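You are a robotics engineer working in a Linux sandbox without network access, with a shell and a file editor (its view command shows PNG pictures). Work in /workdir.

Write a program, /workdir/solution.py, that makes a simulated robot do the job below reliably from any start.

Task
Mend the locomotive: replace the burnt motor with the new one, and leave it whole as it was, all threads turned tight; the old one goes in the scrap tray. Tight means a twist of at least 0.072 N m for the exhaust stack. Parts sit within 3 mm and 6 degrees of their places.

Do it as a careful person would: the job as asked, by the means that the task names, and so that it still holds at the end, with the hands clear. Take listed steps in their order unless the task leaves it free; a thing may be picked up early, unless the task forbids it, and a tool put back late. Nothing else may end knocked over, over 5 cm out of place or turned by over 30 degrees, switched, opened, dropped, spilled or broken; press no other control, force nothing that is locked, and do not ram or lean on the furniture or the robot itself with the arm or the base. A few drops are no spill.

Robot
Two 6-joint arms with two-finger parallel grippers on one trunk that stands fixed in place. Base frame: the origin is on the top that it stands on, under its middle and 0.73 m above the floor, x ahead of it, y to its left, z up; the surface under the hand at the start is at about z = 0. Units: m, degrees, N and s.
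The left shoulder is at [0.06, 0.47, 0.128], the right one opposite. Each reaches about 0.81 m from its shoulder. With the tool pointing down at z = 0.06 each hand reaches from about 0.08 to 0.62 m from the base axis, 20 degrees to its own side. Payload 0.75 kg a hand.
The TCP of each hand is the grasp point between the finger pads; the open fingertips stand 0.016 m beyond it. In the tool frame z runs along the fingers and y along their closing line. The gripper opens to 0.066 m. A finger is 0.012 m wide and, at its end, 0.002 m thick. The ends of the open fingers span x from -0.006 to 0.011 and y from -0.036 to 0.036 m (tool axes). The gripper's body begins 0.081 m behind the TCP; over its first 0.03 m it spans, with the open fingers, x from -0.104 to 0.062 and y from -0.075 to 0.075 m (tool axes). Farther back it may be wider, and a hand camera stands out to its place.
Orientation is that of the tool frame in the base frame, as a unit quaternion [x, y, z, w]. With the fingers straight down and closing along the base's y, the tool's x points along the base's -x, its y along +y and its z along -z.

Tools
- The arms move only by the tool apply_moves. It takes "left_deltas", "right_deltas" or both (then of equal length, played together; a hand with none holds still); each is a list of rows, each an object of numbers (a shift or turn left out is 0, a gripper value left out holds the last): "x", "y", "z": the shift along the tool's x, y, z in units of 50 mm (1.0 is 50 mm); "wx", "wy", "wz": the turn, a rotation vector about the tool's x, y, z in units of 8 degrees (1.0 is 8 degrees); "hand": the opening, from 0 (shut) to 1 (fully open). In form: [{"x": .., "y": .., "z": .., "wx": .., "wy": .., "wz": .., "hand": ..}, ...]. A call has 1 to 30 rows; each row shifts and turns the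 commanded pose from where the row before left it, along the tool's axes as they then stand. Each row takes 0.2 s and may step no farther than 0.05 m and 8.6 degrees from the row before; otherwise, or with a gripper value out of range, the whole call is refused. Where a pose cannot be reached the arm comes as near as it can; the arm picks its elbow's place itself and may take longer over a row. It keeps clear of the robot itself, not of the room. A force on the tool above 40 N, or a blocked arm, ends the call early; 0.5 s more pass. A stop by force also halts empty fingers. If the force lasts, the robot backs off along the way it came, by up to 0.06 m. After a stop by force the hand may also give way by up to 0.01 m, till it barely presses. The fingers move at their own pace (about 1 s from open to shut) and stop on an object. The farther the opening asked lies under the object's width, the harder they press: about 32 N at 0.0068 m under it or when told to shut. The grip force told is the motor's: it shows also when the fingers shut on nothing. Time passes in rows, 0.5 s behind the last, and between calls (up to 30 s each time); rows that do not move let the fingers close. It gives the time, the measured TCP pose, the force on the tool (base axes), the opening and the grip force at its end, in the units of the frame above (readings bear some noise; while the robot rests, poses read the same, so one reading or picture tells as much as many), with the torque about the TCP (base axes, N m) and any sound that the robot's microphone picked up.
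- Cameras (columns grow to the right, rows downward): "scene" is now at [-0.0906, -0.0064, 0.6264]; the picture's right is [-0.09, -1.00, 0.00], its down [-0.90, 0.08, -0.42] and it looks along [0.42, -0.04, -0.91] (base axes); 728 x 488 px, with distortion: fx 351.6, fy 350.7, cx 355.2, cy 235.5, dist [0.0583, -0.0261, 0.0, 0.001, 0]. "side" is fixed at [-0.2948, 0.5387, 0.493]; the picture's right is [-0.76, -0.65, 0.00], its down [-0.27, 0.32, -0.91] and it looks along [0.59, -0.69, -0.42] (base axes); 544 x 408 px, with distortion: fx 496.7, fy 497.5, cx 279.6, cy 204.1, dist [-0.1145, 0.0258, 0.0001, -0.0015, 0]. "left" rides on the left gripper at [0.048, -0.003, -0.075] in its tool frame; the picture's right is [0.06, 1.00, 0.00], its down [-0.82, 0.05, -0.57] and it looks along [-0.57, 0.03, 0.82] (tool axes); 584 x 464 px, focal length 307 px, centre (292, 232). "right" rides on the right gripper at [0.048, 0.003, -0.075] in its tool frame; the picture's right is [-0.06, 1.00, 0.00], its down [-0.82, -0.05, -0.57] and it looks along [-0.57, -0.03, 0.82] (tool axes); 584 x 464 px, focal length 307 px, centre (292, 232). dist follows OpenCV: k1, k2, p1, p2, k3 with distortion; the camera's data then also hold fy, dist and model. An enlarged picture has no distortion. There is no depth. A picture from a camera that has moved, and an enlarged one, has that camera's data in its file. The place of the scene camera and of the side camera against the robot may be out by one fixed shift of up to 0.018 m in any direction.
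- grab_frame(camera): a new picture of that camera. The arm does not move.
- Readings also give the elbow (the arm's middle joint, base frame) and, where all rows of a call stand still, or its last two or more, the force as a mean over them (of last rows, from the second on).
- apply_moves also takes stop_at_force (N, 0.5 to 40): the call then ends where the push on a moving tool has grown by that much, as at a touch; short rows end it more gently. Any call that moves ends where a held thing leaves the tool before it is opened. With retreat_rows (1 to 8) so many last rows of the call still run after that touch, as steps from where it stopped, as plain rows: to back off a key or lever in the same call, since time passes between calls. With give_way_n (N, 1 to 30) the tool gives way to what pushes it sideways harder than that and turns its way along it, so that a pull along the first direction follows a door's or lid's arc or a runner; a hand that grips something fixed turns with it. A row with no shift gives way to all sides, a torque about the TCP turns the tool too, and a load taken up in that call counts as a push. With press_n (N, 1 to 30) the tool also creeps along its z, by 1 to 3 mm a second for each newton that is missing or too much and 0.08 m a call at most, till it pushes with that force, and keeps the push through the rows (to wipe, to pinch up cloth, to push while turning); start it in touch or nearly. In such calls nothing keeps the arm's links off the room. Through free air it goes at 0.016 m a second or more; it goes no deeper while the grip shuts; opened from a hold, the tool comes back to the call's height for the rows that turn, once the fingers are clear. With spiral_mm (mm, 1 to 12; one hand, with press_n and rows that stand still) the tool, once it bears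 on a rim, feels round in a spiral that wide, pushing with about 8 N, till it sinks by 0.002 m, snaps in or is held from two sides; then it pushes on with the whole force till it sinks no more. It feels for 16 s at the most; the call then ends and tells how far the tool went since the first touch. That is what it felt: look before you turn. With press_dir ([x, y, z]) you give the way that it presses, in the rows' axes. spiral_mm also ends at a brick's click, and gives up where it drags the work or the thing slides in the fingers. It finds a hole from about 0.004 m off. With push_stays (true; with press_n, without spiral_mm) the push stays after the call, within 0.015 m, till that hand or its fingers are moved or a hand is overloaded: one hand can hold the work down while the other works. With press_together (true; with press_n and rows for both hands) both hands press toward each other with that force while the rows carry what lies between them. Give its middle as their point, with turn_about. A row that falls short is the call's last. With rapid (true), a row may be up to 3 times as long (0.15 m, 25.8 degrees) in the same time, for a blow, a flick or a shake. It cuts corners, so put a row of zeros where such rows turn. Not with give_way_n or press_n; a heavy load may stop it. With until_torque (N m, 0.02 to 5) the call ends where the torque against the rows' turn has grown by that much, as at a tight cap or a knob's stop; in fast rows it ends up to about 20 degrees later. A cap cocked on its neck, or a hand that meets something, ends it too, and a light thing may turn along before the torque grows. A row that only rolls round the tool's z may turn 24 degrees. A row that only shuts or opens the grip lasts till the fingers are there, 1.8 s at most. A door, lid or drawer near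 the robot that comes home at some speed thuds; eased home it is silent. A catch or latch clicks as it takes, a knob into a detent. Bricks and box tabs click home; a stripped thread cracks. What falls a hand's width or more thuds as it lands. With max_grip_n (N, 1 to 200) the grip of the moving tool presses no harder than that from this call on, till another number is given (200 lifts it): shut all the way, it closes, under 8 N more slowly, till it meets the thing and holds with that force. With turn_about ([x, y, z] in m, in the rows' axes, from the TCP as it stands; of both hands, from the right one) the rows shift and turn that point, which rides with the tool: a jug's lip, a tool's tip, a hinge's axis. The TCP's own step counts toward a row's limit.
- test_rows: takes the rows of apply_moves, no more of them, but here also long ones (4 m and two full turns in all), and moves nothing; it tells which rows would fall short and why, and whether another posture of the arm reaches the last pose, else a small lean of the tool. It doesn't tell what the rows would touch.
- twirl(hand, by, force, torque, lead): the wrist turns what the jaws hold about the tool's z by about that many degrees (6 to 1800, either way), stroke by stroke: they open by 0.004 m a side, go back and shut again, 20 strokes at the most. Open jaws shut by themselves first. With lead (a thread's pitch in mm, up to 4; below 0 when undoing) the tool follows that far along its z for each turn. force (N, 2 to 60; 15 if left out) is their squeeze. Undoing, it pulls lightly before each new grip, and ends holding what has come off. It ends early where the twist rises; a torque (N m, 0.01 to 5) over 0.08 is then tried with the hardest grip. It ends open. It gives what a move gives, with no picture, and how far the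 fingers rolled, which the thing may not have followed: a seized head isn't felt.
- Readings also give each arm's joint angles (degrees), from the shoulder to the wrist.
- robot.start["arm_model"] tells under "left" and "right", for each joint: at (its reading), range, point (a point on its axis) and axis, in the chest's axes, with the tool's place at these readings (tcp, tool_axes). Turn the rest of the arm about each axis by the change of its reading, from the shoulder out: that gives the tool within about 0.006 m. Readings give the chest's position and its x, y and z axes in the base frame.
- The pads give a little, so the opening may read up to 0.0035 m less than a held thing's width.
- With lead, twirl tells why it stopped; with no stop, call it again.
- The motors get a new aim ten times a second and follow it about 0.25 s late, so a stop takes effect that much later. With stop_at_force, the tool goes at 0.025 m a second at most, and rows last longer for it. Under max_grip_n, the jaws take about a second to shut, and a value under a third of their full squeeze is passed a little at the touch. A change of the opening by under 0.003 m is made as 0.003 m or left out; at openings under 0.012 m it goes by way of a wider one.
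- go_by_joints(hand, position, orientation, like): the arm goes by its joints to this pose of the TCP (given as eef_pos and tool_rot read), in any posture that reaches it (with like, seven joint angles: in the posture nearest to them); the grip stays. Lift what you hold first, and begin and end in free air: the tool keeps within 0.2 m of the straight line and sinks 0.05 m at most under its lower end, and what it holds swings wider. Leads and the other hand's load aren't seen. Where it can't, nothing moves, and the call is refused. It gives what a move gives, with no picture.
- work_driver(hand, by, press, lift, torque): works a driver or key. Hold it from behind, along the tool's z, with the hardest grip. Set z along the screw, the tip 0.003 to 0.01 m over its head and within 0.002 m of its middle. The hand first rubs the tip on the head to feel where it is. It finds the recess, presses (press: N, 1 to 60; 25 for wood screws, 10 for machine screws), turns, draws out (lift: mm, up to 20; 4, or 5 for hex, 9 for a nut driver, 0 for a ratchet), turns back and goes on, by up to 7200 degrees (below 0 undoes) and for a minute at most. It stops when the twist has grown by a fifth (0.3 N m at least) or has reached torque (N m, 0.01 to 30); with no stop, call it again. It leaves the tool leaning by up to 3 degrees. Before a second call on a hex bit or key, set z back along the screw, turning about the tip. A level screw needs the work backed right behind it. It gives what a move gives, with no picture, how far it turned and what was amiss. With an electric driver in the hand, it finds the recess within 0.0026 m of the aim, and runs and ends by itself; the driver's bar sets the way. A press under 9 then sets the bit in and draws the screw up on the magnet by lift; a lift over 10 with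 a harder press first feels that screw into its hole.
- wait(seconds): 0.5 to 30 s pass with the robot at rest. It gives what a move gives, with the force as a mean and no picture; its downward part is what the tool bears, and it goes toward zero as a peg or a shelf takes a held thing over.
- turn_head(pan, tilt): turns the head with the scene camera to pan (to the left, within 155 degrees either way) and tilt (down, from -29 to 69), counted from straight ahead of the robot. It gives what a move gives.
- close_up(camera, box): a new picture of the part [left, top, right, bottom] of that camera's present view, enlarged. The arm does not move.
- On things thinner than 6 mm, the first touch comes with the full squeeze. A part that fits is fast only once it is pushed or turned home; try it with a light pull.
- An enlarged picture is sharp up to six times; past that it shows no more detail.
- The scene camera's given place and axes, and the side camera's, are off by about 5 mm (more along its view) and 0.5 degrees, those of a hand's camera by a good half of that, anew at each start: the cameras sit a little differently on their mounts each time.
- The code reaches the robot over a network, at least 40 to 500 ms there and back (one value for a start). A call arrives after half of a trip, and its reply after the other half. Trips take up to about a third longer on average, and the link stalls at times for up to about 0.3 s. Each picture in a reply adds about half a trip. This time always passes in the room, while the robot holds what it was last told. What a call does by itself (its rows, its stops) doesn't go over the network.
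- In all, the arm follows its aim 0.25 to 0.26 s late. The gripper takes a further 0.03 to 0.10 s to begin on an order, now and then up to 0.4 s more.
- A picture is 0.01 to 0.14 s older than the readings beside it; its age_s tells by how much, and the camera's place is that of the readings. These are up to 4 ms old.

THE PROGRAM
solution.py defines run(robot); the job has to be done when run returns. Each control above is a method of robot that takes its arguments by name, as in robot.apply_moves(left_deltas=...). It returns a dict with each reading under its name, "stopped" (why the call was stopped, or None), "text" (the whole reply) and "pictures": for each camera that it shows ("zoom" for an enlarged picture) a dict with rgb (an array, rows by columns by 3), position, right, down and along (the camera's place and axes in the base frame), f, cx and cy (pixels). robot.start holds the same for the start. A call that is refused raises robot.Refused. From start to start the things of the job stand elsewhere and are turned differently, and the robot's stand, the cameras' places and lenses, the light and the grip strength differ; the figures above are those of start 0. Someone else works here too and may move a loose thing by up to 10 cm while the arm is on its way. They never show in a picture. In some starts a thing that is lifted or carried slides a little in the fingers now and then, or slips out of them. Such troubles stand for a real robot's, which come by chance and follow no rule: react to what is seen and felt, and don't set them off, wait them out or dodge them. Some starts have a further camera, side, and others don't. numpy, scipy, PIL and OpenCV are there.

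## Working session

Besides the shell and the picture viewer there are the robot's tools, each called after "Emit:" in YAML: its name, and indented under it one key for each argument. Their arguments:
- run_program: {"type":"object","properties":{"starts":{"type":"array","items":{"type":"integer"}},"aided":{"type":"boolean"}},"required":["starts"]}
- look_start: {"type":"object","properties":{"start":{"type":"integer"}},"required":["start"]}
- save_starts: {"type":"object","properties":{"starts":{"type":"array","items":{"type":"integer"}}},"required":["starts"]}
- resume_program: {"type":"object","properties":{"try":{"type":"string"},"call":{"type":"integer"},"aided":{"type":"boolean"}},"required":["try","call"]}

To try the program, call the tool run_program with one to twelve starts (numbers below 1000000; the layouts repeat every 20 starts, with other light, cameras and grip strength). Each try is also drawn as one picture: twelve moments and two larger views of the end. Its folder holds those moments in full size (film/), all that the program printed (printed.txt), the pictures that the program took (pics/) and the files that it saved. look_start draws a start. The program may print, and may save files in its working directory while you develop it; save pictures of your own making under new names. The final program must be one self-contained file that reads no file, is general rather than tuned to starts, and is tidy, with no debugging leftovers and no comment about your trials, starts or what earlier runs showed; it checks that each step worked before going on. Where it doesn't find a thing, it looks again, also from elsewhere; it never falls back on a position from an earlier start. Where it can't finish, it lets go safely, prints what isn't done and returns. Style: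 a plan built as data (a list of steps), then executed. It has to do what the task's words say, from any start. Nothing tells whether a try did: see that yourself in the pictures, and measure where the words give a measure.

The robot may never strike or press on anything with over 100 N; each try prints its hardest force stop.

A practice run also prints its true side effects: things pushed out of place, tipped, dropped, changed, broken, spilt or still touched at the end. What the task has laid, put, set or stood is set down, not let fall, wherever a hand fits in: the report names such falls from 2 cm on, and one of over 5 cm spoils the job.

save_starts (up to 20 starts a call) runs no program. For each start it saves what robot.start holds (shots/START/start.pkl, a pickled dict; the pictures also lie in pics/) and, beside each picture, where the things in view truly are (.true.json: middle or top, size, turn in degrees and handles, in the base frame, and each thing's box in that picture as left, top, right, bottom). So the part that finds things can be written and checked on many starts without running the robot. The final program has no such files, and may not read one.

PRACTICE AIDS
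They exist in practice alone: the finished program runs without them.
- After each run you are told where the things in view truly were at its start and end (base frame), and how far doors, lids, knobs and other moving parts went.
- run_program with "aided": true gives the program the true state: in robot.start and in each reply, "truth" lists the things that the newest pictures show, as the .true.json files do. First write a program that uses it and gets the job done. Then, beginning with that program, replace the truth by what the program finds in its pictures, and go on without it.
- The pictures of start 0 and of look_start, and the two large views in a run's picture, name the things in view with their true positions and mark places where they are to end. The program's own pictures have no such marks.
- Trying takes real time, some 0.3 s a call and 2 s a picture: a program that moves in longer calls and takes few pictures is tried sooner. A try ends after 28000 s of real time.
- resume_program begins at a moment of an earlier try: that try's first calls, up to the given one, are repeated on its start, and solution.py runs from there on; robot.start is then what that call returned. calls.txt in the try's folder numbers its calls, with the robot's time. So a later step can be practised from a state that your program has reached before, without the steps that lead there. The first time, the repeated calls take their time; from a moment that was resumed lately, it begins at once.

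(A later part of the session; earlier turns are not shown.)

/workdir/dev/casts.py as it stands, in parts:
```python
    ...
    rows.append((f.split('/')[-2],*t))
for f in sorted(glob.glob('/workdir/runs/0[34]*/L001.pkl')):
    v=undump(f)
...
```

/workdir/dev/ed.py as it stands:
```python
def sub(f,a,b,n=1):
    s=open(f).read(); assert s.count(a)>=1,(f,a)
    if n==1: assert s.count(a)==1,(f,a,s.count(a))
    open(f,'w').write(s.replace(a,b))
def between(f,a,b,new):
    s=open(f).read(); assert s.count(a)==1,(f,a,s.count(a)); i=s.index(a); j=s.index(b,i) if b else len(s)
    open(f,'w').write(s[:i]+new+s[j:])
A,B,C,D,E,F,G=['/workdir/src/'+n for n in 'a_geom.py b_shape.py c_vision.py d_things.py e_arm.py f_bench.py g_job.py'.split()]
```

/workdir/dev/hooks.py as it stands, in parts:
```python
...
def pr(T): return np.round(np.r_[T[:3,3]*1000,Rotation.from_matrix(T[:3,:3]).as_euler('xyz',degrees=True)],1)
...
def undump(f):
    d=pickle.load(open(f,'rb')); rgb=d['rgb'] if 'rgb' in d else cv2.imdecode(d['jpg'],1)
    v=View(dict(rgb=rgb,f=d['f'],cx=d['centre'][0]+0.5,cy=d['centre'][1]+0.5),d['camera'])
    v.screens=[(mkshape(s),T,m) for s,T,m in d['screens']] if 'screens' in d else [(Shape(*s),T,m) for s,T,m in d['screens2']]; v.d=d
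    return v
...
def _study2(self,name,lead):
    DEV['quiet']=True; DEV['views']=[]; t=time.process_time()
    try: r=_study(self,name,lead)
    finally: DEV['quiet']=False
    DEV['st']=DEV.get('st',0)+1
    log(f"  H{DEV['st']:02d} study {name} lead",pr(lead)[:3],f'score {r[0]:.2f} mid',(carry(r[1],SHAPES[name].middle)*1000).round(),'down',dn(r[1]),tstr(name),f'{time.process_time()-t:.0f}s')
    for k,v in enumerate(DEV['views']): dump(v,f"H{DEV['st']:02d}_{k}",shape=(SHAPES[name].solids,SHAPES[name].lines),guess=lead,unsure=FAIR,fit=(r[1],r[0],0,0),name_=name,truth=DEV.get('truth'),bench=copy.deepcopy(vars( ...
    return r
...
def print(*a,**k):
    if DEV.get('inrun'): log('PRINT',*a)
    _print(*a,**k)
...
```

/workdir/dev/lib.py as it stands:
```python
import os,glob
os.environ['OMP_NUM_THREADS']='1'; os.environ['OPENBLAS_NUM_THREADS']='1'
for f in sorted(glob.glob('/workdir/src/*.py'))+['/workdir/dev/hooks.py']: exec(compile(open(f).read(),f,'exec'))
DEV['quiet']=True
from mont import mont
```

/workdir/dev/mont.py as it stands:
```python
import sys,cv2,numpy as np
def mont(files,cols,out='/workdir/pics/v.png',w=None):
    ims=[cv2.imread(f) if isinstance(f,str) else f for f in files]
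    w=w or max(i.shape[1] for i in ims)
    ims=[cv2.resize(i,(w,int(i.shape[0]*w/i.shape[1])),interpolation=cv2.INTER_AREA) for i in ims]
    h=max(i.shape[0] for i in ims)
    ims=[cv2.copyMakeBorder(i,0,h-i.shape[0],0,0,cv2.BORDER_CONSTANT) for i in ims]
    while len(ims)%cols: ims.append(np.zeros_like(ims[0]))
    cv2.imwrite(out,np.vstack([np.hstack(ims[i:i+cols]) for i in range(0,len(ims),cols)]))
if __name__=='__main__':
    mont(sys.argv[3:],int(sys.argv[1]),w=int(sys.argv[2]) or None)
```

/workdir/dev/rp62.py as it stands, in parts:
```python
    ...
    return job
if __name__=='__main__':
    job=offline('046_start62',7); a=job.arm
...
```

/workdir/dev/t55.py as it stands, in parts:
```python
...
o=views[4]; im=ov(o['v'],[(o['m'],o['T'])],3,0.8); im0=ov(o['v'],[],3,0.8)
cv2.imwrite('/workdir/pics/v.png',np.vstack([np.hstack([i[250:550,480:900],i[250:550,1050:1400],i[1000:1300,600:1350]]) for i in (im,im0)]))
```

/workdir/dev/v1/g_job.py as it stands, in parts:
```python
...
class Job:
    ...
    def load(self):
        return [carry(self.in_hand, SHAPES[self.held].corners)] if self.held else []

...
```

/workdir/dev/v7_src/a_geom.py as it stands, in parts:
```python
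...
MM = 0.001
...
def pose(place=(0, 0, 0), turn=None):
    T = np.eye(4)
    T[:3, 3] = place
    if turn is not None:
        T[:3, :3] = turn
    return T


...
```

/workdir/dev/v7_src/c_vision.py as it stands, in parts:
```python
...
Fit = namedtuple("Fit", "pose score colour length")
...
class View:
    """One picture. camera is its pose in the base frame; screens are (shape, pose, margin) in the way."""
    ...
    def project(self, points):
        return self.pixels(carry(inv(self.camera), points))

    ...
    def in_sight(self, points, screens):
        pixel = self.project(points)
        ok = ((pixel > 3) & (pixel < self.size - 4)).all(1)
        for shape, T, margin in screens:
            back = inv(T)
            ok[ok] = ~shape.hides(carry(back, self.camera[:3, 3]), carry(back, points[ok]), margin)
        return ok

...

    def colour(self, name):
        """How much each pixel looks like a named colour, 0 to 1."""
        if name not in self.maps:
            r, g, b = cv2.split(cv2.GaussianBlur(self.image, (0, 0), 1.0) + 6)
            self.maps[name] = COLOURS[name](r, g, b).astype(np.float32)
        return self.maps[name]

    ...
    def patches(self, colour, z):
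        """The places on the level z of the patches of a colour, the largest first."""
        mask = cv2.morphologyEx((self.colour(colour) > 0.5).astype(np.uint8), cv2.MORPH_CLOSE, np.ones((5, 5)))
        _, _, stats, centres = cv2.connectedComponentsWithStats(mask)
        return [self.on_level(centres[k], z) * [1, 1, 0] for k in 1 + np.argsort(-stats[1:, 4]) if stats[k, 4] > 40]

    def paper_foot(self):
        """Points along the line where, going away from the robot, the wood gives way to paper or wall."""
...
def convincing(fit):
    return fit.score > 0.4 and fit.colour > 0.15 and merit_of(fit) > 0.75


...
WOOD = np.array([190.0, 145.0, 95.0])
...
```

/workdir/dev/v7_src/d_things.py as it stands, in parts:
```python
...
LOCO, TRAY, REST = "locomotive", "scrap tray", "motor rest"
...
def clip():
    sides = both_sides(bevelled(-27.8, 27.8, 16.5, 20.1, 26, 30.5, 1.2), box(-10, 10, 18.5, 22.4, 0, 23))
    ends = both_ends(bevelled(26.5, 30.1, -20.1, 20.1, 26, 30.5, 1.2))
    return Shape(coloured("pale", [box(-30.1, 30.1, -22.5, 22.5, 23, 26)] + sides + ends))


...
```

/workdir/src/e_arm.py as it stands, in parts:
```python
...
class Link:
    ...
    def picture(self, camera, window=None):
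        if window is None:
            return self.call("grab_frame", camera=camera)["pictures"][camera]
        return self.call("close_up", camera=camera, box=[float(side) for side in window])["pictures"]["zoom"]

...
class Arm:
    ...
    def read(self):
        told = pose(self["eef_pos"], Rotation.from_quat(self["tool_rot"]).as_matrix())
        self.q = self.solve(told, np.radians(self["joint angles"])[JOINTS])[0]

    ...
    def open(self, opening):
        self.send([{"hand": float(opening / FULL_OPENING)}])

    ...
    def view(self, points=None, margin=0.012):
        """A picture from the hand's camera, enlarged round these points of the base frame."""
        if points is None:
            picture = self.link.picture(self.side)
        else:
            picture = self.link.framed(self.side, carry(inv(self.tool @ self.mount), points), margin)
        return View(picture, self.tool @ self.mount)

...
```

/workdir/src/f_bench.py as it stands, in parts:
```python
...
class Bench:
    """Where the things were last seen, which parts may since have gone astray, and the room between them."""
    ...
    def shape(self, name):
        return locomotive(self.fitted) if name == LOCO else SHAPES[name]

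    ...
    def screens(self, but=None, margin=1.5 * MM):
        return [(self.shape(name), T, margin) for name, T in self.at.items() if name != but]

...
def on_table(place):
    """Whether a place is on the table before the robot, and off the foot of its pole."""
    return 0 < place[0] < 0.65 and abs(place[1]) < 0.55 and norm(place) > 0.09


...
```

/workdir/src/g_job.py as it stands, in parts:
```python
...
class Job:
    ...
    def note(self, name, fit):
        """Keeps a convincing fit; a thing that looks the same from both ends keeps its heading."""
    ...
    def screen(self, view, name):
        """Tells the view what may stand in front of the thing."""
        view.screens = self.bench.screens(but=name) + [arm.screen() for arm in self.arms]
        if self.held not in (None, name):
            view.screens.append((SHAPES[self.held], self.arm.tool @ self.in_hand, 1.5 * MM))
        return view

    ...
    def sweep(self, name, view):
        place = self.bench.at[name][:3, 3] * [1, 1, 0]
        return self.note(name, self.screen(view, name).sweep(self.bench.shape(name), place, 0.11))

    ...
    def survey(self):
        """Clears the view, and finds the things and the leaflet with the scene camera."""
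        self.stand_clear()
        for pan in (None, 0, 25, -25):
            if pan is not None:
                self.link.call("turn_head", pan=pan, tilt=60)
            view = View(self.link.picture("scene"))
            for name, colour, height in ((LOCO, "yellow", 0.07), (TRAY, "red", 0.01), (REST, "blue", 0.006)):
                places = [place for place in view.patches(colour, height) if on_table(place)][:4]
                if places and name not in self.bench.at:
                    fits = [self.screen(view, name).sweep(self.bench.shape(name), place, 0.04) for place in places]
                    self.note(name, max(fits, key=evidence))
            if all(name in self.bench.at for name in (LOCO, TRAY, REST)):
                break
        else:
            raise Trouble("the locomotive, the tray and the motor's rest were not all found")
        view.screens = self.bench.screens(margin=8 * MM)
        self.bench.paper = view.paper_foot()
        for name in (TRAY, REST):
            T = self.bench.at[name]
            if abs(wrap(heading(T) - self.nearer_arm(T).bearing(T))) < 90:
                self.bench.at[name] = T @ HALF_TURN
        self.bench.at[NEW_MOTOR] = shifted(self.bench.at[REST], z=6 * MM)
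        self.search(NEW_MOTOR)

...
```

```bash
cd /workdir/dev; cat > surv.py <<'E'
from lib import *
import sys
from multiprocessing import Pool
def detect(v):
    b=Bench(); out={}
    for name,colour,height in ((LOCO,"yellow",0.07),(TRAY,"red",0.01),(REST,"blue",0.006)):
        places=[p for p in v.patches(colour,height) if on_table(p)][:4]
        v.screens=b.screens(but=name)
        fits=[v.sweep(b.shape(name),p,0.04) for p in places]
        if fits:
            f=max(fits,key=evidence); out[name]=(f,[(round(x.score,2),round(x.colour,2),round(x.length,1)) for x in fits if x is not f and convincing(x) and norm((x.pose-f.pose)[:3,3])>0.03])
            if convincing(f): b.at[name]=f.pose
    v.screens=b.screens(margin=8*MM)
    return out,v.paper_foot()
def one(a):
    f,seed=a; rng=np.random.default_rng(seed); v=undump(f); tr={t['name']:t for t in (v.d['truth'] or []) if 'centre' in t}
    u,w=v.project(np.array([(x,y,0) for x in np.arange(0.05,0.15,0.01) for y in np.arange(-0.2,0.2,0.02)])).round().astype(int).T
    ok=(w<v.size[1]); m=np.median(v.image[w[ok],u[ok]],axis=0)
    base=v.paper_foot()
    k=rng.choice([0,1,rng.uniform()]); r=rng.uniform(120,235); want=r*np.array([1,0.70+0.24*k+rng.normal()*0.02,0.42+0.34*k])
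    rgb=np.clip(v.rgb*want/m,0,255).astype(np.uint8)
    v2=View(dict(rgb=rgb,f=v.f,cx=v.centre[0]+0.5,cy=v.centre[1]+0.5),v.camera)
    t=time.process_time(); out,paper=detect(v2); s=f"{f.split('/')[-2]} {want.round()} "; bad=False
    for name in (LOCO,TRAY,REST):
        tt=next((x for n,x in tr.items() if n.endswith(name)),None)
        if name not in out: s+=f' {name} NONE'; bad=True; continue
        fit,riv=out[name]; d=norm(fit.pose[:2,3]-tt['centre'][:2])*1000 if tt else -1
        bad|=d>30 or not convincing(fit)
        s+=f" | {fit.score:.2f} {fit.colour:.2f} d={d:.0f} {riv or ''}"
    lf=next((x for n,x in tr.items() if n.endswith('leaflet')),None)
    if lf: s+=f" paper {np.interp(lf['centre'][1],paper[:,1],paper[:,0])-lf['centre'][0]:.3f}"
    return ('BAD ' if bad else '    ')+s+f' {time.process_time()-t:.0f}s'
if __name__=='__main__':
    fs=[f for f in sorted(glob.glob('/workdir/runs/0[34]*/L001.pkl')) if (lambda d:d['f']>340 and d['name_']==LOCO and d['truth'])(pickle.load(open(f,'rb')))][-60:]
    with Pool(2) as p:
        for s in p.imap(one,[(f,k) for k,f in enumerate(fs)]): print(s,flush=True)
E
timeout 570 python3 surv.py
```

```text
    033_start11 [125. 117.  95.]  | 0.89 0.78 d=4  | 0.81 0.88 d=3  | 0.79 0.88 d=6  10s
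    033_start13 [137. 109.  81.]  | 0.82 0.90 d=17  | 0.87 0.85 d=19  | 0.88 0.71 d=10  10s
    033_start14 [214. 139.  90.]  | 0.73 0.84 d=12  | 0.68 0.89 d=16  | 0.89 0.59 d=22  11s
    033_start15 [212. 146.  89.]  | 0.88 0.87 d=6  | 0.82 0.88 d=12  | 0.89 0.61 d=6  11s
    033_start7 [232. 218. 172.]  | 0.84 0.64 d=6  | 0.75 0.86 d=9  | 0.81 0.86 d=3  12s
    033_start9 [179. 127.  75.]  | 0.85 0.83 d=10  | 0.69 0.86 d=15  | 0.87 0.51 d=16  paper -0.071 11s
    034_start0 [162. 152. 123.]  | 0.80 0.69 d=5  | 0.80 0.86 d=7  | 0.81 0.90 d=12  paper -0.079 11s
    034_start11 [209. 174. 132.]  | 0.89 0.89 d=4  | 0.81 0.88 d=3  | 0.78 0.76 d=6  11s
    034_start19 [157. 109.  66.]  | 0.70 0.87 d=9  | 0.79 0.88 d=13  | 0.90 0.53 d=15  11s
    034_start7 [189. 175. 136.]  | 0.84 0.68 d=6  | 0.75 0.88 d=9  | 0.79 0.86 d=3  12s
    035_start0 [215. 152.  90.]  | 0.79 0.84 d=5  | 0.75 0.85 d=7  | 0.76 0.61 d=11  paper -0.079 11s
    035_start11 [189. 136.  88.]  | 0.90 0.92 d=4  | 0.82 0.86 d=3  | 0.78 0.61 d=5  11s
    035_start7 [142. 110.  72.]  | 0.83 0.84 d=6  | 0.75 0.88 d=9  | 0.78 0.66 d=3  11s
    035_start9 [213. 194. 152.]  | 0.91 0.67 d=10  | 0.72 0.89 d=15  | 0.87 0.83 d=18  paper -0.071 9s
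    038_start111 [201. 177. 153.]  | 0.92 0.84 d=11  | 0.86 0.91 d=16  | 0.88 0.81 d=11  10s
    038_start120 [160. 135. 105.]  | 0.76 0.75 d=4  | 0.83 0.91 d=2  | 0.87 0.82 d=14  paper -0.084 11s
    039_start40 [131. 112.  80.]  | 0.82 0.70 d=7  | 0.87 0.88 d=6  | 0.84 0.76 d=7  paper -0.094 12s
    039_start41 [184. 124.  77.]  | 0.90 0.84 d=7  | 0.84 0.88 d=7  | 0.82 0.62 d=7  paper -0.100 10s
    039_start42 [152. 103.  64.]  | 0.87 0.84 d=9  | 0.81 0.87 d=5  | 0.82 0.49 d=12  paper -0.091 12s
    039_start48 [151. 141. 115.]  | 0.76 0.48 d=8  | 0.79 0.91 d=6  | 0.83 0.87 d=10  paper -0.079 13s
    042_start52 [134.  95.  56.]  | 0.89 0.86 d=10  | 0.79 0.92 d=5  | 0.89 0.62 d=16  12s
    042_start57 [202. 196. 153.]  | 0.82 0.62 d=6  | 0.88 0.87 d=6  | 0.94 0.85 d=2  12smultiprocessing.pool.RemoteTraceback: 
"""
Traceback (most recent call last):
  File "/workdir/dev/surv.py", line 18, in one
    ok=(w<v.size[1]); m=np.median(v.image[w[ok],u[ok]],axis=0)
                                  ~~~~~~~^^^^^^^^^^^^^
IndexError: index -818 is out of bounds for axis 0 with size 464
"""

The above exception was the direct cause of the following exception:

Traceback (most recent call last):
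  File "/workdir/dev/surv.py", line 36, in <module>
    for s in p.imap(one,[(f,k) for k,f in enumerate(fs)]): print(s,flush=True)
             ~~~~~~^^^^^^^^^^^^^^^^^^^^^^^^^^^^^^^^^^^^^^
IndexError: index -818 is out of bounds for axis 0 with size 464
```

```bash
cd /workdir/dev; python3 - <<'E'
s=open('surv.py').read()
s=s.replace("(lambda d:d['f']>340 and d['name_']==LOCO and d['truth'])(pickle.load(open(f,'rb')))][-60:]","undump(f).size[0]>700][::-1][:80]")
s=s.replace("tr={t['name']:t for t in (v.d['truth'] or []) if 'centre' in t}","""tr={}
    for n in (3,2,1):
        d=pickle.load(open(f.replace('L001',f'L00{n}'),'rb')); tr[d['name_']]=dict(centre=d['fit'][0][:3,3])
    tr.update({t['name']:t for t in (v.d['truth'] or []) if t['name'].endswith('leaflet') and 'centre' in t})""")
open('surv.py','w').write(s)
E
timeout 575 python3 surv.py
```

```text
    046_start78 [125. 117.  95.]  | 0.73 0.69 d=0  | 0.89 0.84 d=0  | 0.84 0.86 d=1  10s
    046_start76 [137. 109.  81.]  | 0.86 0.86 d=0  | 0.88 0.94 d=0  | 0.87 0.76 d=1  11s
    046_start74 [214. 139.  90.]  | 0.67 0.87 d=0  | 0.79 0.88 d=0  | 0.74 0.57 d=1  10s
BAD 046_start70 [212. 146.  89.]  | 0.82 0.85 d=0  | 0.85 0.88 d=0  | 0.91 0.50 d=387  12s
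    046_start69 [232. 218. 172.]  | 0.94 0.64 d=0  | 0.88 0.83 d=0  | 0.81 0.85 d=1  paper -0.076 9s
    046_start67 [179. 127.  75.]  | 0.88 0.87 d=0  | 0.80 0.86 d=0  | 0.80 0.58 d=0  11s
    046_start66 [162. 152. 123.]  | 0.85 0.60 d=1  | 0.88 0.83 d=0  | 0.95 0.88 d=2  paper -0.082 12s
    046_start64 [209. 174. 132.]  | 0.78 0.81 d=0  | 0.86 0.93 d=0  | 0.93 0.79 d=0  12s
    046_start63 [157. 109.  66.]  | 0.71 0.75 d=1  | 0.81 0.85 d=1  | 0.73 0.42 d=3  9s
    046_start62 [189. 175. 136.]  | 0.85 0.72 d=0  | 0.84 0.91 d=0  | 0.87 0.81 d=0  paper -0.091 11s
    046_start61 [215. 152.  90.]  | 0.84 0.77 d=0  | 0.89 0.85 d=0  | 0.73 0.63 d=2  paper -0.080 9s
    046_start60 [189. 136.  88.]  | 0.68 0.80 d=0  | 0.62 0.95 d=3  | 0.78 0.62 d=4  paper -0.074 10s
    042_start65 [142. 110.  72.]  | 0.84 0.81 d=0  | 0.83 0.92 d=1  | 0.79 0.66 d=0  paper -0.086 9s
    042_start59 [213. 194. 152.]  | 0.81 0.67 d=0  | 0.87 0.89 d=0  | 0.84 0.80 d=0  10s
    042_start58 [201. 177. 153.]  | 0.79 0.62 d=0  | 0.85 0.87 d=0  | 0.78 0.87 d=1  12s
    042_start57 [160. 135. 105.]  | 0.82 0.77 d=0  | 0.88 0.92 d=0  | 0.88 0.81 d=0  11s
    042_start56 [131. 112.  80.]  | 0.86 0.80 d=0  | 0.89 0.85 d=0  | 0.73 0.71 d=1  10s
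    042_start55 [184. 124.  77.]  | 0.83 0.84 d=1  | 0.88 0.92 d=0  | 0.93 0.59 d=1  10s
    042_start54 [152. 103.  64.]  | 0.89 0.84 d=0  | 0.92 0.84 d=0  | 0.93 0.52 d=0  11s
    042_start53 [151. 141. 115.]  | 0.84 0.83 d=0  | 0.92 0.74 d=0  | 0.83 0.78 d=0  10s
    042_start52 [134.  95.  56.]  | 0.89 0.86 d=0  | 0.79 0.92 d=2  | 0.89 0.62 d=0  12s
    042_start51 [202. 196. 153.]  | 0.85 0.70 d=0  | 0.89 0.85 d=0  | 0.75 0.86 d=3  9s
    042_start45 [130. 121.  99.]  | 0.89 0.49 d=0  | 0.80 0.95 d=0  | 0.79 0.92 d=0  paper -0.091 12s
    042_start43 [135. 120. 102.]  | 0.92 0.60 d=0  | 0.87 0.89 d=0  | 0.88 0.95 d=4  12s
    039_start51 [186. 144.  99.]  | 0.84 0.83 d=0  | 0.88 0.88 d=0  | 0.74 0.69 d=0  9s
    039_start50 [145. 100.  69.]  | 0.86 0.86 d=0  | 0.89 0.89 d=0  | 0.81 0.58 d=0  9s
    039_start49 [128. 124.  97.]  | 0.88 0.58 d=0  | 0.89 0.82 d=0  | 0.84 0.83 d=0  paper -0.106 10s
    039_start48 [134.  91.  56.]  | 0.76 0.89 d=0  | 0.76 0.90 d=0  | 0.83 0.59 d=0  paper -0.079 12s
    039_start47 [208. 143.  87.]  | 0.86 0.85 d=0  | 0.85 0.79 d=0  | 0.76 0.51 d=1  10s
    039_start46 [180. 168. 137.]  | 0.81 0.62 d=0  | 0.87 0.85 d=0  | 0.89 0.86 d=0  paper -0.077 9s
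    039_start45 [131.  98.  65.]  | 0.89 0.81 d=0  | 0.76 0.94 d=0  | 0.80 0.75 d=0  paper -0.091 10s
    039_start44 [197. 182. 150.]  | 0.76 0.70 d=0  | 0.84 0.89 d=0  | 0.76 0.87 d=0  10s
    039_start43 [163. 123.  78.]  | 0.89 0.87 d=0  | 0.85 0.91 d=0  | 0.80 0.69 d=4  10s
    039_start42 [224. 211. 171.]  | 0.85 0.60 d=1  | 0.86 0.86 d=0  | 0.92 0.87 d=1  paper -0.091 12s
    039_start41 [148. 105.  62.]  | 0.91 0.84 d=1  | 0.83 0.88 d=1  | 0.81 0.63 d=2  paper -0.100 9s
    039_start40 [228. 181. 122.]  | 0.82 0.74 d=3  | 0.87 0.90 d=0  | 0.85 0.71 d=3  paper -0.094 11s
    038_start120 [223. 208. 169.]  | 0.76 0.67 d=0  | 0.79 0.87 d=3  | 0.86 0.87 d=0  paper -0.084 12s
    038_start111 [128. 122.  97.]  | 0.91 0.82 d=0  | 0.86 0.88 d=1  | 0.85 0.81 d=1  9s
BAD 038_start108 [203. 143.  85.]  | 0.81 0.77 d=77  | 0.83 0.80 d=-1  | 0.76 0.48 d=-1  paper -0.094 10s
    038_start102 [136.  93.  57.]  | 0.87 0.81 d=0  | 0.74 0.89 d=1  | 0.82 0.49 d=4  paper -0.086 11s
    036_start39 [228. 163.  96.]  | 0.85 0.85 d=0  | 0.92 0.83 d=1  | 0.77 0.57 d=2  9s
    036_start38 [134. 126. 100.]  | 0.76 0.66 d=0  | 0.89 0.86 d=1  | 0.92 0.86 d=0  10s
    036_start37 [219. 210. 166.]  | 0.63 0.68 d=0  | 0.78 0.90 d=2  | 0.83 0.90 d=0  10s
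    036_start36 [122. 113.  93.]  | 0.84 0.71 d=0  | 0.90 0.83 d=0  | 0.84 0.81 d=0  9s
    036_start35 [167. 125.  77.]  | 0.84 0.84 d=0  | 0.93 0.88 d=1  | 0.85 0.56 d=0  9s
    036_start34 [208. 178. 128.]  | 0.86 0.72 d=0  | 0.87 0.85 d=0  | 0.92 0.79 d=2  10s
    036_start33 [151. 108.  64.]  | 0.80 0.87 d=0  | 0.90 0.82 d=0  | 0.83 0.52 d=0  8s
    036_start32 [173. 156. 132.]  | 0.72 0.46 d=1  | 0.87 0.86 d=3  | 0.72 0.93 d=4  10s
    036_start30 [179. 173. 136.]  | 0.85 0.65 d=0  | 0.93 0.86 d=1  | 0.85 0.86 d=1  10s
    036_start27 [165. 125.  90.]  | 0.87 0.79 d=0  | 0.90 0.87 d=0  | 0.81 0.68 d=0  10s
    036_start25 [183. 158. 126.]  | 0.84 0.63 d=0  | 0.75 0.91 d=1  | 0.76 0.79 d=0  paper -0.081 9s
    036_start20 [149. 142. 111.]  | 0.83 0.62 d=2  | 0.77 0.90 d=1  | 0.84 0.92 d=1  paper -0.078 11s
    035_start9 [180. 125.  75.]  | 0.87 0.83 d=0  | 0.71 0.88 d=1  | 0.86 0.52 d=3  paper -0.071 11s
    035_start8 [158. 108.  67.]  | 0.69 0.89 d=0  | 0.80 0.91 d=2  | 0.73 0.56 d=5  paper -0.079 10s
    035_start7 [129.  95.  54.]  | 0.83 0.87 d=0  | 0.74 0.85 d=2  | 0.77 0.58 d=1  11s
    035_start6 [145. 135. 102.]  | 0.91 0.67 d=2  | 0.88 0.85 d=1  | 0.91 0.87 d=0  paper -0.077 9s
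    035_start5 [233. 223. 177.]  | 0.81 0.53 d=0  | 0.83 0.85 d=1  | 0.83 0.87 d=1  paper -0.081 11s
    035_start4 [217. 193. 141.]  | 0.78 0.69 d=19  | 0.88 0.80 d=0  | 0.89 0.73 d=-1  10s
    035_start3 [148. 135. 112.]  | 0.82 0.56 d=0  | 0.84 0.89 d=1  | 0.81 0.88 d=2  9s
    035_start2 [133. 112.  83.]  | 0.80 0.75 d=0  | 0.85 0.90 d=0  | 0.81 0.76 d=0  paper -0.071 9s
    035_start11 [126. 116.  96.]  | 0.89 0.79 d=0  | 0.82 0.89 d=2  | 0.79 0.88 d=0  10s
    035_start10 [197. 152. 108.]  | 0.85 0.88 d=0  | 0.91 0.88 d=2  | 0.91 0.72 d=1  10s
    035_start1 [210. 195. 159.]  | 0.71 0.54 d=0  | 0.74 0.86 d=1  | 0.72 0.83 d=2  paper -0.075 9s
    035_start0 [143. 119.  87.]  | 0.80 0.83 d=0  | 0.79 0.90 d=3  | 0.76 0.80 d=0  paper -0.079 11s
BAD 034_start8 [128. 120.  94.]  | 0.48 0.22 d=248  | 0.79 0.92 d=2  | 0.78 0.88 d=0  paper -0.079 10s
    034_start7 [163. 162. 124.]  | 0.85 0.61 d=0  | 0.76 0.85 d=2  | 0.78 0.88 d=0  12s
    034_start2 [128.  87.  54.]  | 0.82 0.81 d=0  | 0.86 0.89 d=0  | 0.81 0.58 d=1  paper -0.071 10s
    034_start19 [179. 167. 136.]  | 0.62 0.68 d=4  | 0.80 0.87 d=1  | 0.92 0.89 d=1  11s
    034_start17 [197. 186. 150.]  | 0.76 0.64 d=0  | 0.91 0.87 d=0  | 0.80 0.83 d=1  10s
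    034_start16 [219. 180. 135.]  | 0.84 0.86 d=0  | 0.90 0.89 d=1  | 0.80 0.81 d=0  11s
    034_start11 [157. 109.  66.]  | 0.89 0.92 d=0  | 0.82 0.87 d=2  | 0.79 0.57 d=2  12s
    034_start0 [208. 195. 158.]  | 0.78 0.70 d=0  | 0.73 0.88 d=2  | 0.84 0.87 d=0  paper -0.079 12s
    033_start9 [147. 133. 111.]  | 0.90 0.67 d=0  | 0.77 0.89 d=2  | 0.87 0.85 d=0  paper -0.071 10s
    033_start8 [151. 124.  89.]  | 0.69 0.71 d=0  | 0.81 0.91 d=2  | 0.77 0.76 d=0  paper -0.079 10s
    033_start7 [198. 185. 150.]  | 0.84 0.63 d=0  | 0.76 0.87 d=2  | 0.82 0.88 d=0  12s
    033_start6 [196. 139.  82.]  | 0.87 0.87 d=0  | 0.88 0.88 d=2  | 0.90 0.59 d=0  paper -0.077 11s
    033_start5 [198. 189. 151.]  | 0.83 0.54 d=0  | 0.82 0.86 d=1  | 0.83 0.86 d=0  paper -0.081 13s
    033_start2 [148. 134. 113.]  | 0.80 0.60 d=0  | 0.85 0.91 d=0  | 0.76 0.90 d=1  paper -0.071 10s
    033_start15 [180. 122.  75.]  | 0.86 0.87 d=1  | 0.83 0.92 d=1  | 0.87 0.61 d=1  11s
    033_start14 [226. 206. 166.]  | 0.71 0.51 d=2  | 0.66 0.88 d=3  | 0.86 0.89 d=0  11s
```

```bash
cd /workdir/dev; head -9 ../runs/038_start108/log.txt | cut -c1-170; head -6 ../runs/034_start8/log.txt | cut -c1-170; head -6 ../runs/035_start4/log.txt | cut -c1-170; cat > s8.py <<'E'
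from surv import *
ims=[]
for f,want in (('034_start8',[128,120,94.]),('038_start108',None)):
    v=undump(f'/workdir/runs/{f}/L001.pkl')
    u,w=v.project(np.array([(x,y,0) for x in np.arange(0.05,0.15,0.01) for y in np.arange(-0.2,0.2,0.02)])).round().astype(int).T
    ok=(w<v.size[1]); m=np.median(v.image[w[ok],u[ok]],axis=0); print(m)
    rgb=v.rgb if want is None else np.clip(v.rgb*np.array(want)/m,0,255).astype(np.uint8)
    v2=View(dict(rgb=rgb,f=v.f,cx=v.centre[0]+0.5,cy=v.centre[1]+0.5),v.camera)
    print([p.round(3) for p in v2.patches('yellow',0.07)][:6])
    out,_=detect(v2); print({k:(pr(f.pose),round(f.score,2),round(f.colour,2),r) for k,(f,r) in out.items()})
    ims.append(np.hstack([rgb[:,:,::-1],(np.dstack([v2.colour('yellow')]*3)*255).astype(np.uint8)]))
cv2.imwrite('/workdir/pics/v.png',np.vstack(ims))
E
python3 s8.py
```

```text
[0] === STEP 0 find the things sim 0.0 real 0 pics 0
[3]    L001 s locomot s=0.42 c=0.25 v=8.4 BAD d=[164.5  52.7   0.9   0.2  -0.1  76.5] T[210  -9  56]y-11t0
[3]    L002 s locomot s=0.40 c=0.19 v=9.0 BAD d=[ 375.3 -124.3   -1.    -0.1   -0.1  -89.8] T[210  -9  56]y-11t0
[3]    L003 s locomot s=0.77 c=0.46 v=8.0 d=[206.  -11.7   0.5  -0.2  -0.1 -11. ] T[210  -9  56]y-11t0
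[3]    L004 s tray s=0.70 c=0.88 v=7.7 d=[ 207.9 -342.9   -0.    -0.    -0.1  -82.9] T[ 212 -336   13]y-83t0
[3]    L005 s rest s=0.73 c=0.75 v=6.5 d=[196.7 220.8   0.2   0.1   0.  -91.1] T[206 220   5]y-90t0
[3]   search right new motor
[5]    L006 s motor s=0.66 c=0.87 v=4.7 d=[202.1 225.1   0.8  -0.    0.  -89.8] T[206 227  17]y-90t0
[5] === STEP 1 put the new motor within reach sim 7.9 real 34 pics 3
[3]    L001 s locomot s=0.67 c=0.69 v=0.44 d=[218.3 -14.5   0.3   0.4  -0.2 -11.2] T[210  -9  56]y-11t0
[3]    L002 s tray s=0.74 c=0.88 v=0.69 d=[ 218.6 -350.5    2.    -0.2    0.3   97.1] T[ 212 -336   13]y-83t0
[3]    L003 s rest s=0.77 c=0.77 v=1.00 d=[213.6 220.    0.9   0.1   0.  -89.8] T[206 220   5]y-90t0
[3]   search right new motor
[5]    L004 s motor s=0.67 c=0.93 v=0.75 d=[216.9 221.8   0.4  -0.    0.1 -90. ] T[206 227  17]y-90t0
[6]    L005 l fingers s=0.99 c=1.00 v=1.00 d=[-0.8 -0.7  0.7  0.1 -0.1  0. ] 
[0] === STEP 0 find the things sim 0.0 real 0 pics 0
[3]    L001 s locomot s=0.40 c=0.48 v=8.5 BAD d=[233.  -77.5   2.7   0.2  -0.4 -39.2] T[243 -87  56]y-43t0
[3]    L002 s locomot s=0.77 c=0.71 v=8.4 d=[250.7 -85.1  -1.9   0.1  -0.1 -43.3] T[243 -87  56]y-43t0
[3]    L003 s tray s=0.82 c=0.80 v=7.4 d=[ 293.1 -311.3    1.4    0.    -0.4  -64.6] T[ 289 -313   13]y-64t0
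[3]    L004 s rest s=0.91 c=0.68 v=6.6 d=[310.6 223.1   0.6  -0.1   0.1 -89.7] T[306 220   5]y-90t0
[3]   search right new motor
[200.81 170.55 118.61]
[array([0.12, 0.  , 0.  ]), array([ 0.29, -0.03,  0.  ]), array([ 0.41, -0.19,  0.  ]), array([0.41, 0.01, 0.  ]), array([ 0.4, -0.3,  0. ]), array([0.61, 0.06, 0.  ])]
{'locomotive': (array([150.1, -14.1,   0.3,   0.1,   0.1, 168. ]), np.float64(0.51), np.float64(0.1), []), 'scrap tray': (array([ 219.8, -352. ,    1.6,    0.1,   -0.3,  -83.4]), np.float64(0.83), np.float64(0.92), []), 'motor rest': (array([213.7, 220.1,   0.7,   0.1,   0. , -89.8]), np.float64(0.77), np.float64(0.88), [])}
[193.18 177.21 139.78]
[array([0.11, 0.01, 0.  ]), array([ 0.4 , -0.18,  0.  ]), array([ 0.28, -0.03,  0.  ]), array([ 0.39, -0.29,  0.  ]), array([0.4 , 0.01, 0.  ]), array([0.59, 0.06, 0.  ])]
{'locomotive': (array([206. , -11.8,   0.4,  -0.2,  -0.1, -11. ]), np.float64(0.76), np.float64(0.46), []), 'scrap tray': (array([ 207.2, -343.3,    1.3,    0.1,   -0.1,  -83.1]), np.float64(0.83), np.float64(0.88), []), 'motor rest': (array([196.7, 220.8,   0.2,   0.1,   0.1, -91. ]), np.float64(0.77), np.float64(0.75), [])}
```

View /workdir/pics/v.png

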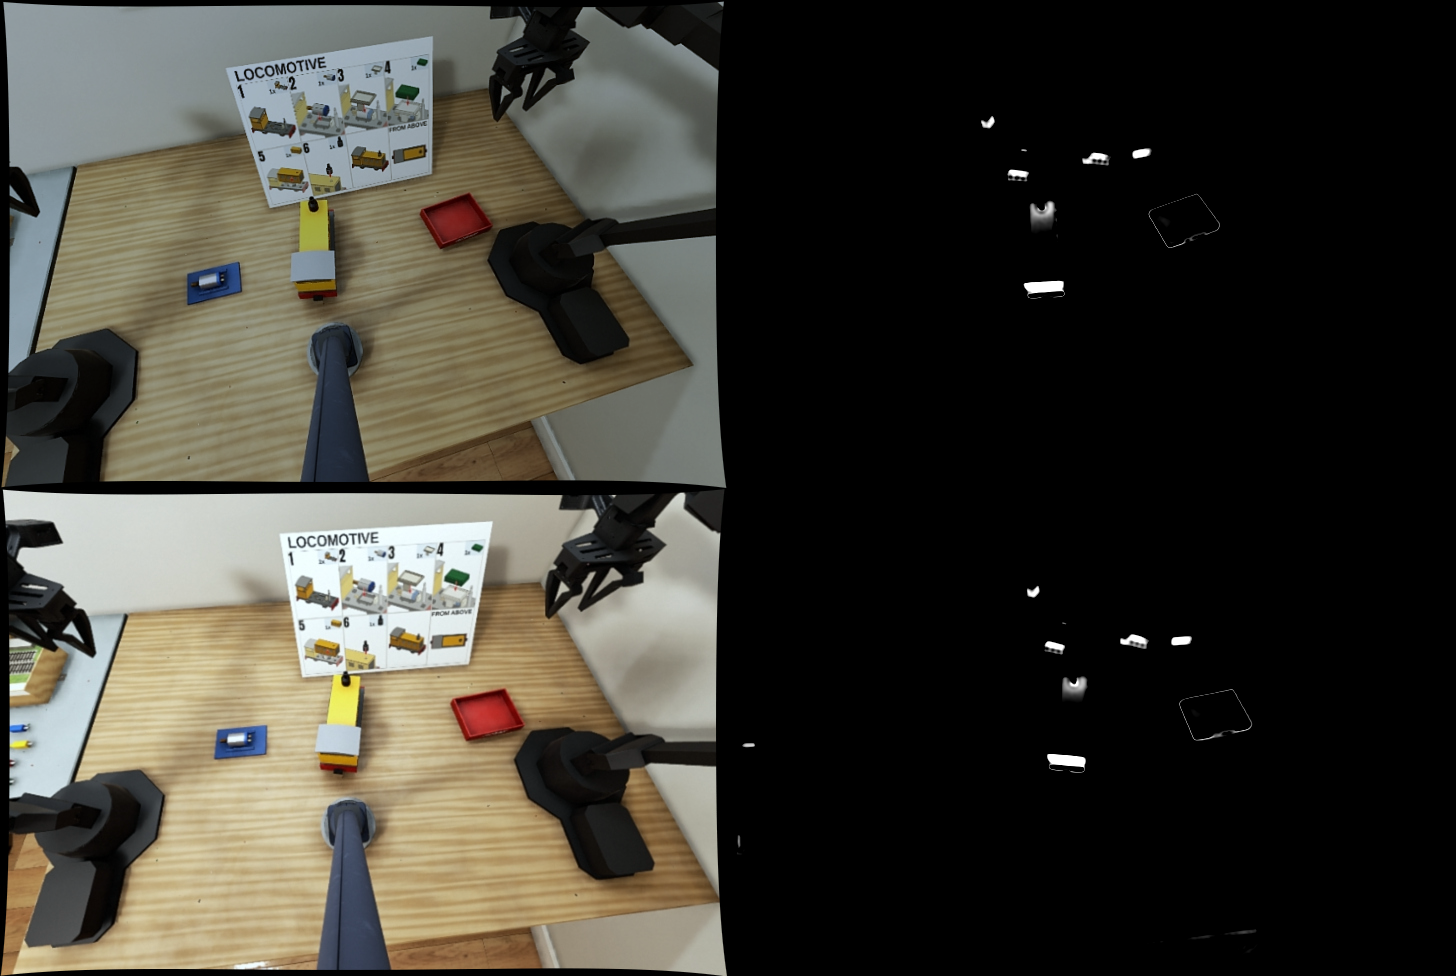

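```bash
cd /workdir/dev; python3 - <<'E'
from ed import *
sub(C,'''    def colour(self, name):
''','''    def balanced(self):
        """Takes the colour cast out, going by the wood of the table before the robot."""
        table = np.array(list(product(np.arange(0.1, 0.3, 0.01), np.arange(-0.3, 0.3, 0.02), [0])))
        u, v = self.project(table[self.in_sight(table, [])]).astype(int).T
        gains = WOOD / np.median(self.image[v, u], axis=0)
        self.image *= gains / gains.mean()
        return self

    def colour(self, name):
''')
sub(G,'''            view = View(self.link.picture("scene"))
            for name, colour, height in ((LOCO, "yellow", 0.07), (TRAY, "red", 0.01), (REST, "blue", 0.006)):
                places = [place for place in view.patches(colour, height) if on_table(place)][:4]
                if places and name not in self.bench.at:
                    fits = [self.screen(view, name).sweep(self.bench.shape(name), place, 0.04) for place in places]
                    self.note(name, max(fits, key=evidence))
''','''            view = View(self.link.picture("scene")).balanced()
            for name, colour, height in ((LOCO, "yellow", 0.07), (TRAY, "red", 0.01), (REST, "blue", 0.006)):
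                shape, places = self.bench.shape(name), list(filter(on_table, view.patches(colour, height)))[:4]
                if places and name not in self.bench.at:
                    fits = [self.screen(view, name).sweep(shape, place, 0.35 * shape.size) for place in places]
                    self.note(name, max(fits, key=evidence))
''')
s=open('surv.py').read()
s=s.replace("b=Bench(); out={}","b=Bench(); out={}; v.balanced()").replace("v.sweep(b.shape(name),p,0.04)","v.sweep(b.shape(name),p,0.35*b.shape(name).size)")
s=s.replace("""for n in (3,2,1):
        d=pickle.load(open(f.replace('L001',f'L00{n}'),'rb')); tr[d['name_']]=dict(centre=d['fit'][0][:3,3])""","""for n in (5,4,3,2,1):
        d=pickle.load(open(f.replace('L001',f'L00{n}'),'rb'))
        if convincing(Fit(*d['fit'])) and d['f']==v.f: tr[d['name_']]=dict(centre=d['fit'][0][:3,3])""")
open('surv.py','w').write(s)
E
timeout 578 python3 surv.py
```

```text
    046_start78 [125. 117.  95.]  | 0.76 0.86 d=1  | 0.88 0.88 d=0  | 0.85 0.62 d=0  12s
    046_start76 [137. 109.  81.]  | 0.85 0.87 d=0  | 0.89 0.93 d=0  | 0.87 0.71 d=0  14s
    046_start74 [214. 139.  90.]  | 0.67 0.77 d=0  | 0.78 0.90 d=1  | 0.69 0.70 d=0  12s
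BAD 046_start70 [212. 146.  89.]  | 0.81 0.87 d=0  | 0.88 0.88 d=0  | 0.92 0.60 d=388  12s
    046_start69 [232. 218. 172.]  | 0.93 0.76 d=0  | 0.90 0.91 d=0  | 0.80 0.69 d=0  paper -0.076 11s
    046_start67 [179. 127.  75.]  | 0.90 0.82 d=0  | 0.81 0.90 d=0  | 0.81 0.69 d=0  14s
    046_start66 [162. 152. 123.]  | 0.84 0.84 d=1  | 0.90 0.89 d=0  | 0.95 0.72 d=1  paper -0.082 12s
    046_start64 [209. 174. 132.]  | 0.83 0.89 d=2  | 0.86 0.89 d=0  | 0.93 0.69 d=0  14s
    046_start63 [157. 109.  66.]  | 0.73 0.68 d=1  | 0.81 0.89 d=1  | 0.73 0.60 d=3  11s
    046_start62 [189. 175. 136.]  | 0.86 0.83 d=0  | 0.84 0.93 d=0  | 0.88 0.69 d=1  paper -0.091 13s
    046_start61 [215. 152.  90.]  | 0.86 0.72 d=0  | 0.89 0.89 d=1  | 0.76 0.70 d=2  paper -0.080 11s
    046_start60 [189. 136.  88.]  | 0.67 0.79 d=8  | 0.66 0.96 d=1  | 0.72 0.73 d=4  paper -0.074 12s
    042_start65 [142. 110.  72.]  | 0.83 0.83 d=0  | 0.84 0.94 d=1  | 0.79 0.65 d=0  paper -0.086 12s
    042_start59 [213. 194. 152.]  | 0.82 0.86 d=1  | 0.87 0.87 d=0  | 0.80 0.63 d=0  12s
    042_start58 [201. 177. 153.]  | 0.79 0.84 d=1  | 0.84 0.87 d=0  | 0.76 0.62 d=0  12s
    042_start57 [160. 135. 105.]  | 0.77 0.86 d=4  | 0.87 0.92 d=0  | 0.90 0.70 d=0  14s
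    042_start56 [131. 112.  80.]  | 0.86 0.86 d=0  | 0.89 0.87 d=0  | 0.73 0.64 d=1  13s
    042_start55 [184. 124.  77.]  | 0.85 0.85 d=1 [(np.float64(0.5), np.float64(0.52), np.float64(9.5)), (np.float64(0.48), np.float64(0.54), np.float64(9.4))] | 0.88 0.91 d=0  | 0.90 0.69 d=0  13s
    042_start54 [152. 103.  64.]  | 0.90 0.73 d=0  | 0.92 0.85 d=0  | 0.95 0.64 d=0  13s
    042_start53 [151. 141. 115.]  | 0.84 0.89 d=2  | 0.91 0.75 d=0  | 0.81 0.56 d=0  11s
    042_start52 [134.  95.  56.]  | 0.90 0.78 d=0  | 0.79 0.91 d=1  | 0.89 0.75 d=0  11s
    042_start51 [202. 196. 153.]  | 0.86 0.82 d=1  | 0.88 0.85 d=0  | 0.74 0.68 d=0  10s
    042_start45 [130. 121.  99.]  | 0.88 0.83 d=0  | 0.78 0.96 d=0  | 0.77 0.76 d=0  paper -0.091 11s
    042_start43 [135. 120. 102.]  | 0.89 0.86 d=0  | 0.86 0.91 d=0  | 0.80 0.77 d=4  11s
    039_start51 [186. 144.  99.]  | 0.85 0.84 d=1  | 0.86 0.87 d=0  | 0.73 0.67 d=0  10s
    039_start50 [145. 100.  69.]  | 0.87 0.84 d=0  | 0.90 0.82 d=0  | 0.84 0.62 d=0  9s
    039_start49 [128. 124.  97.]  | 0.88 0.78 d=1  | 0.88 0.89 d=0  | 0.85 0.67 d=0  paper -0.106 10s
    039_start48 [134.  91.  56.]  | 0.77 0.80 d=0  | 0.79 0.90 d=0  | 0.80 0.68 d=0  paper -0.079 13s
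    039_start47 [208. 143.  87.]  | 0.87 0.79 d=0  | 0.84 0.84 d=0  | 0.75 0.62 d=1  11s
    039_start46 [180. 168. 137.]  | 0.77 0.77 d=1  | 0.88 0.86 d=0  | 0.79 0.64 d=3  paper -0.077 11s
    039_start45 [131.  98.  65.]  | 0.90 0.82 d=0  | 0.77 0.95 d=0  | 0.78 0.75 d=0  paper -0.091 12s
    039_start44 [197. 182. 150.]  | 0.78 0.88 d=1  | 0.83 0.85 d=1  | 0.75 0.64 d=0  11s
    039_start43 [163. 123.  78.]  | 0.88 0.86 d=1  | 0.85 0.91 d=0  | 0.81 0.75 d=4  12s
    039_start42 [224. 211. 171.]  | 0.86 0.78 d=0  | 0.83 0.87 d=0  | 0.88 0.67 d=2  paper -0.091 15s
    039_start41 [148. 105.  62.]  | 0.90 0.81 d=1  | 0.83 0.91 d=0  | 0.81 0.71 d=2  paper -0.100 12s
    039_start40 [228. 181. 122.]  | 0.84 0.76 d=1  | 0.87 0.91 d=0  | 0.84 0.73 d=3  paper -0.094 14s
    038_start120 [223. 208. 169.]  | 0.74 0.81 d=0  | 0.80 0.88 d=4  | 0.89 0.75 d=0  paper -0.084 14s
    038_start111 [128. 122.  97.]  | 0.91 0.92 d=0  | 0.84 0.90 d=1  | 0.85 0.63 d=2  13s
    038_start108 [203. 143.  85.]  | 0.81 0.72 d=1  | 0.83 0.87 d=1  | 0.78 0.59 d=0  paper -0.094 12s
    038_start102 [136.  93.  57.]  | 0.85 0.82 d=0  | 0.74 0.90 d=1  | 0.83 0.68 d=0  paper -0.086 12s
    036_start39 [228. 163.  96.]  | 0.88 0.82 d=0  | 0.91 0.88 d=1  | 0.82 0.67 d=1  10s
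    036_start38 [134. 126. 100.]  | 0.81 0.87 d=3  | 0.91 0.86 d=0  | 0.92 0.65 d=0  11s
    036_start37 [219. 210. 166.]  | 0.67 0.83 d=2  | 0.80 0.88 d=2  | 0.82 0.73 d=0  11s
    036_start36 [122. 113.  93.]  | 0.86 0.85 d=0  | 0.91 0.87 d=0  | 0.81 0.64 d=1  11s
    036_start35 [167. 125.  77.]  | 0.87 0.83 d=0  | 0.93 0.90 d=1  | 0.85 0.61 d=0  11s
    036_start34 [208. 178. 128.]  | 0.85 0.81 d=0  | 0.88 0.86 d=0  | 0.92 0.71 d=1  12s
    036_start33 [151. 108.  64.]  | 0.78 0.90 d=1  | 0.91 0.85 d=0  | 0.82 0.60 d=0  11s
    036_start32 [173. 156. 132.]  | 0.74 0.77 d=0  | 0.86 0.89 d=4  | 0.73 0.68 d=0  9s
    036_start30 [179. 173. 136.]  | 0.86 0.86 d=1  | 0.93 0.92 d=1  | 0.88 0.69 d=1  11s
    036_start27 [165. 125.  90.]  | 0.88 0.79 d=0  | 0.89 0.86 d=0  | 0.83 0.65 d=0  12s
    036_start25 [183. 158. 126.]  | 0.83 0.80 d=0  | 0.77 0.85 d=1  | 0.78 0.65 d=0  paper -0.081 10s
    036_start20 [149. 142. 111.]  | 0.80 0.83 d=2  | 0.82 0.89 d=3  | 0.80 0.70 d=2  paper -0.078 13s
    035_start9 [180. 125.  75.]  | 0.80 0.79 d=1  | 0.75 0.92 d=3  | 0.87 0.69 d=0  paper -0.071 13s
    035_start8 [158. 108.  67.]  | 0.72 0.82 d=1  | 0.79 0.94 d=2  | 0.75 0.66 d=2  paper -0.079 14s
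    035_start7 [129.  95.  54.]  | 0.84 0.79 d=0  | 0.75 0.89 d=2  | 0.77 0.70 d=1  16s
    035_start6 [145. 135. 102.]  | 0.86 0.84 d=1  | 0.89 0.92 d=2  | 0.91 0.71 d=0  paper -0.077 13s
    035_start5 [233. 223. 177.]  | 0.79 0.62 d=0  | 0.82 0.80 d=1  | 0.78 0.69 d=0  paper -0.081 11s
    035_start4 [217. 193. 141.]  | 0.83 0.81 d=2  | 0.88 0.71 d=0  | 0.90 0.55 d=0  12s
    035_start3 [148. 135. 112.]  | 0.80 0.75 d=0  | 0.83 0.87 d=1  | 0.74 0.59 d=0  10s
    035_start2 [133. 112.  83.]  | 0.80 0.79 d=0  | 0.85 0.91 d=0  | 0.70 0.69 d=1  paper -0.071 13s
    035_start11 [126. 116.  96.]  | 0.90 0.91 d=0  | 0.81 0.88 d=2  | 0.77 0.68 d=0  14s
    035_start10 [197. 152. 108.]  | 0.85 0.89 d=0  | 0.88 0.89 d=3  | 0.89 0.68 d=0  12s
    035_start1 [210. 195. 159.]  | 0.71 0.63 d=1  | 0.73 0.83 d=1  | 0.73 0.59 d=0  paper -0.075 11s
    035_start0 [143. 119.  87.]  | 0.80 0.86 d=0  | 0.79 0.91 d=3  | 0.77 0.73 d=1  paper -0.079 13s
    034_start8 [128. 120.  94.]  | 0.73 0.82 d=1  | 0.80 0.92 d=2  | 0.78 0.67 d=2  paper -0.079 12s
    034_start7 [163. 162. 124.]  | 0.84 0.83 d=0  | 0.74 0.87 d=2  | 0.78 0.71 d=0  14s
    034_start2 [128.  87.  54.]  | 0.81 0.80 d=0  | 0.85 0.90 d=0  | 0.73 0.71 d=1  paper -0.071 13s
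    034_start19 [179. 167. 136.]  | 0.66 0.85 d=1  | 0.80 0.87 d=1  | 0.91 0.68 d=1  13s
    034_start17 [197. 186. 150.]  | 0.83 0.85 d=1  | 0.91 0.85 d=0  | 0.82 0.57 d=0  12s
    034_start16 [219. 180. 135.]  | 0.84 0.88 d=1  | 0.92 0.84 d=1  | 0.76 0.74 d=0  13s
    034_start11 [157. 109.  66.]  | 0.89 0.90 d=0  | 0.82 0.88 d=2  | 0.80 0.65 d=2  14s
    034_start0 [208. 195. 158.]  | 0.79 0.84 d=0  | 0.79 0.89 d=3  | 0.77 0.75 d=0  paper -0.079 14s
    033_start9 [147. 133. 111.]  | 0.80 0.78 d=1  | 0.73 0.92 d=3  | 0.86 0.69 d=0  paper -0.071 14s
    033_start8 [151. 124.  89.]  | 0.73 0.82 d=1  | 0.80 0.93 d=2  | 0.78 0.68 d=3  paper -0.079 13s
    033_start7 [198. 185. 150.]  | 0.84 0.83 d=0  | 0.74 0.86 d=2  | 0.80 0.71 d=0  15s
    033_start6 [196. 139.  82.]  | 0.86 0.84 d=0  | 0.89 0.92 d=2  | 0.92 0.71 d=0  paper -0.077 13s
    033_start5 [198. 189. 151.]  | 0.82 0.71 d=0  | 0.81 0.84 d=1  | 0.80 0.68 d=0  paper -0.081 11s
    033_start2 [148. 134. 113.]  | 0.83 0.80 d=0  | 0.85 0.91 d=0  | 0.80 0.72 d=1  paper -0.071 13s
    033_start15 [180. 122.  75.]  | 0.87 0.86 d=0 [(np.float64(0.48), np.float64(0.58), np.float64(9.2))] | 0.82 0.92 d=1  | 0.89 0.69 d=1  13s
    033_start14 [226. 206. 166.]  | 0.72 0.72 d=0  | 0.68 0.88 d=5  | 0.85 0.73 d=0  13s
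```

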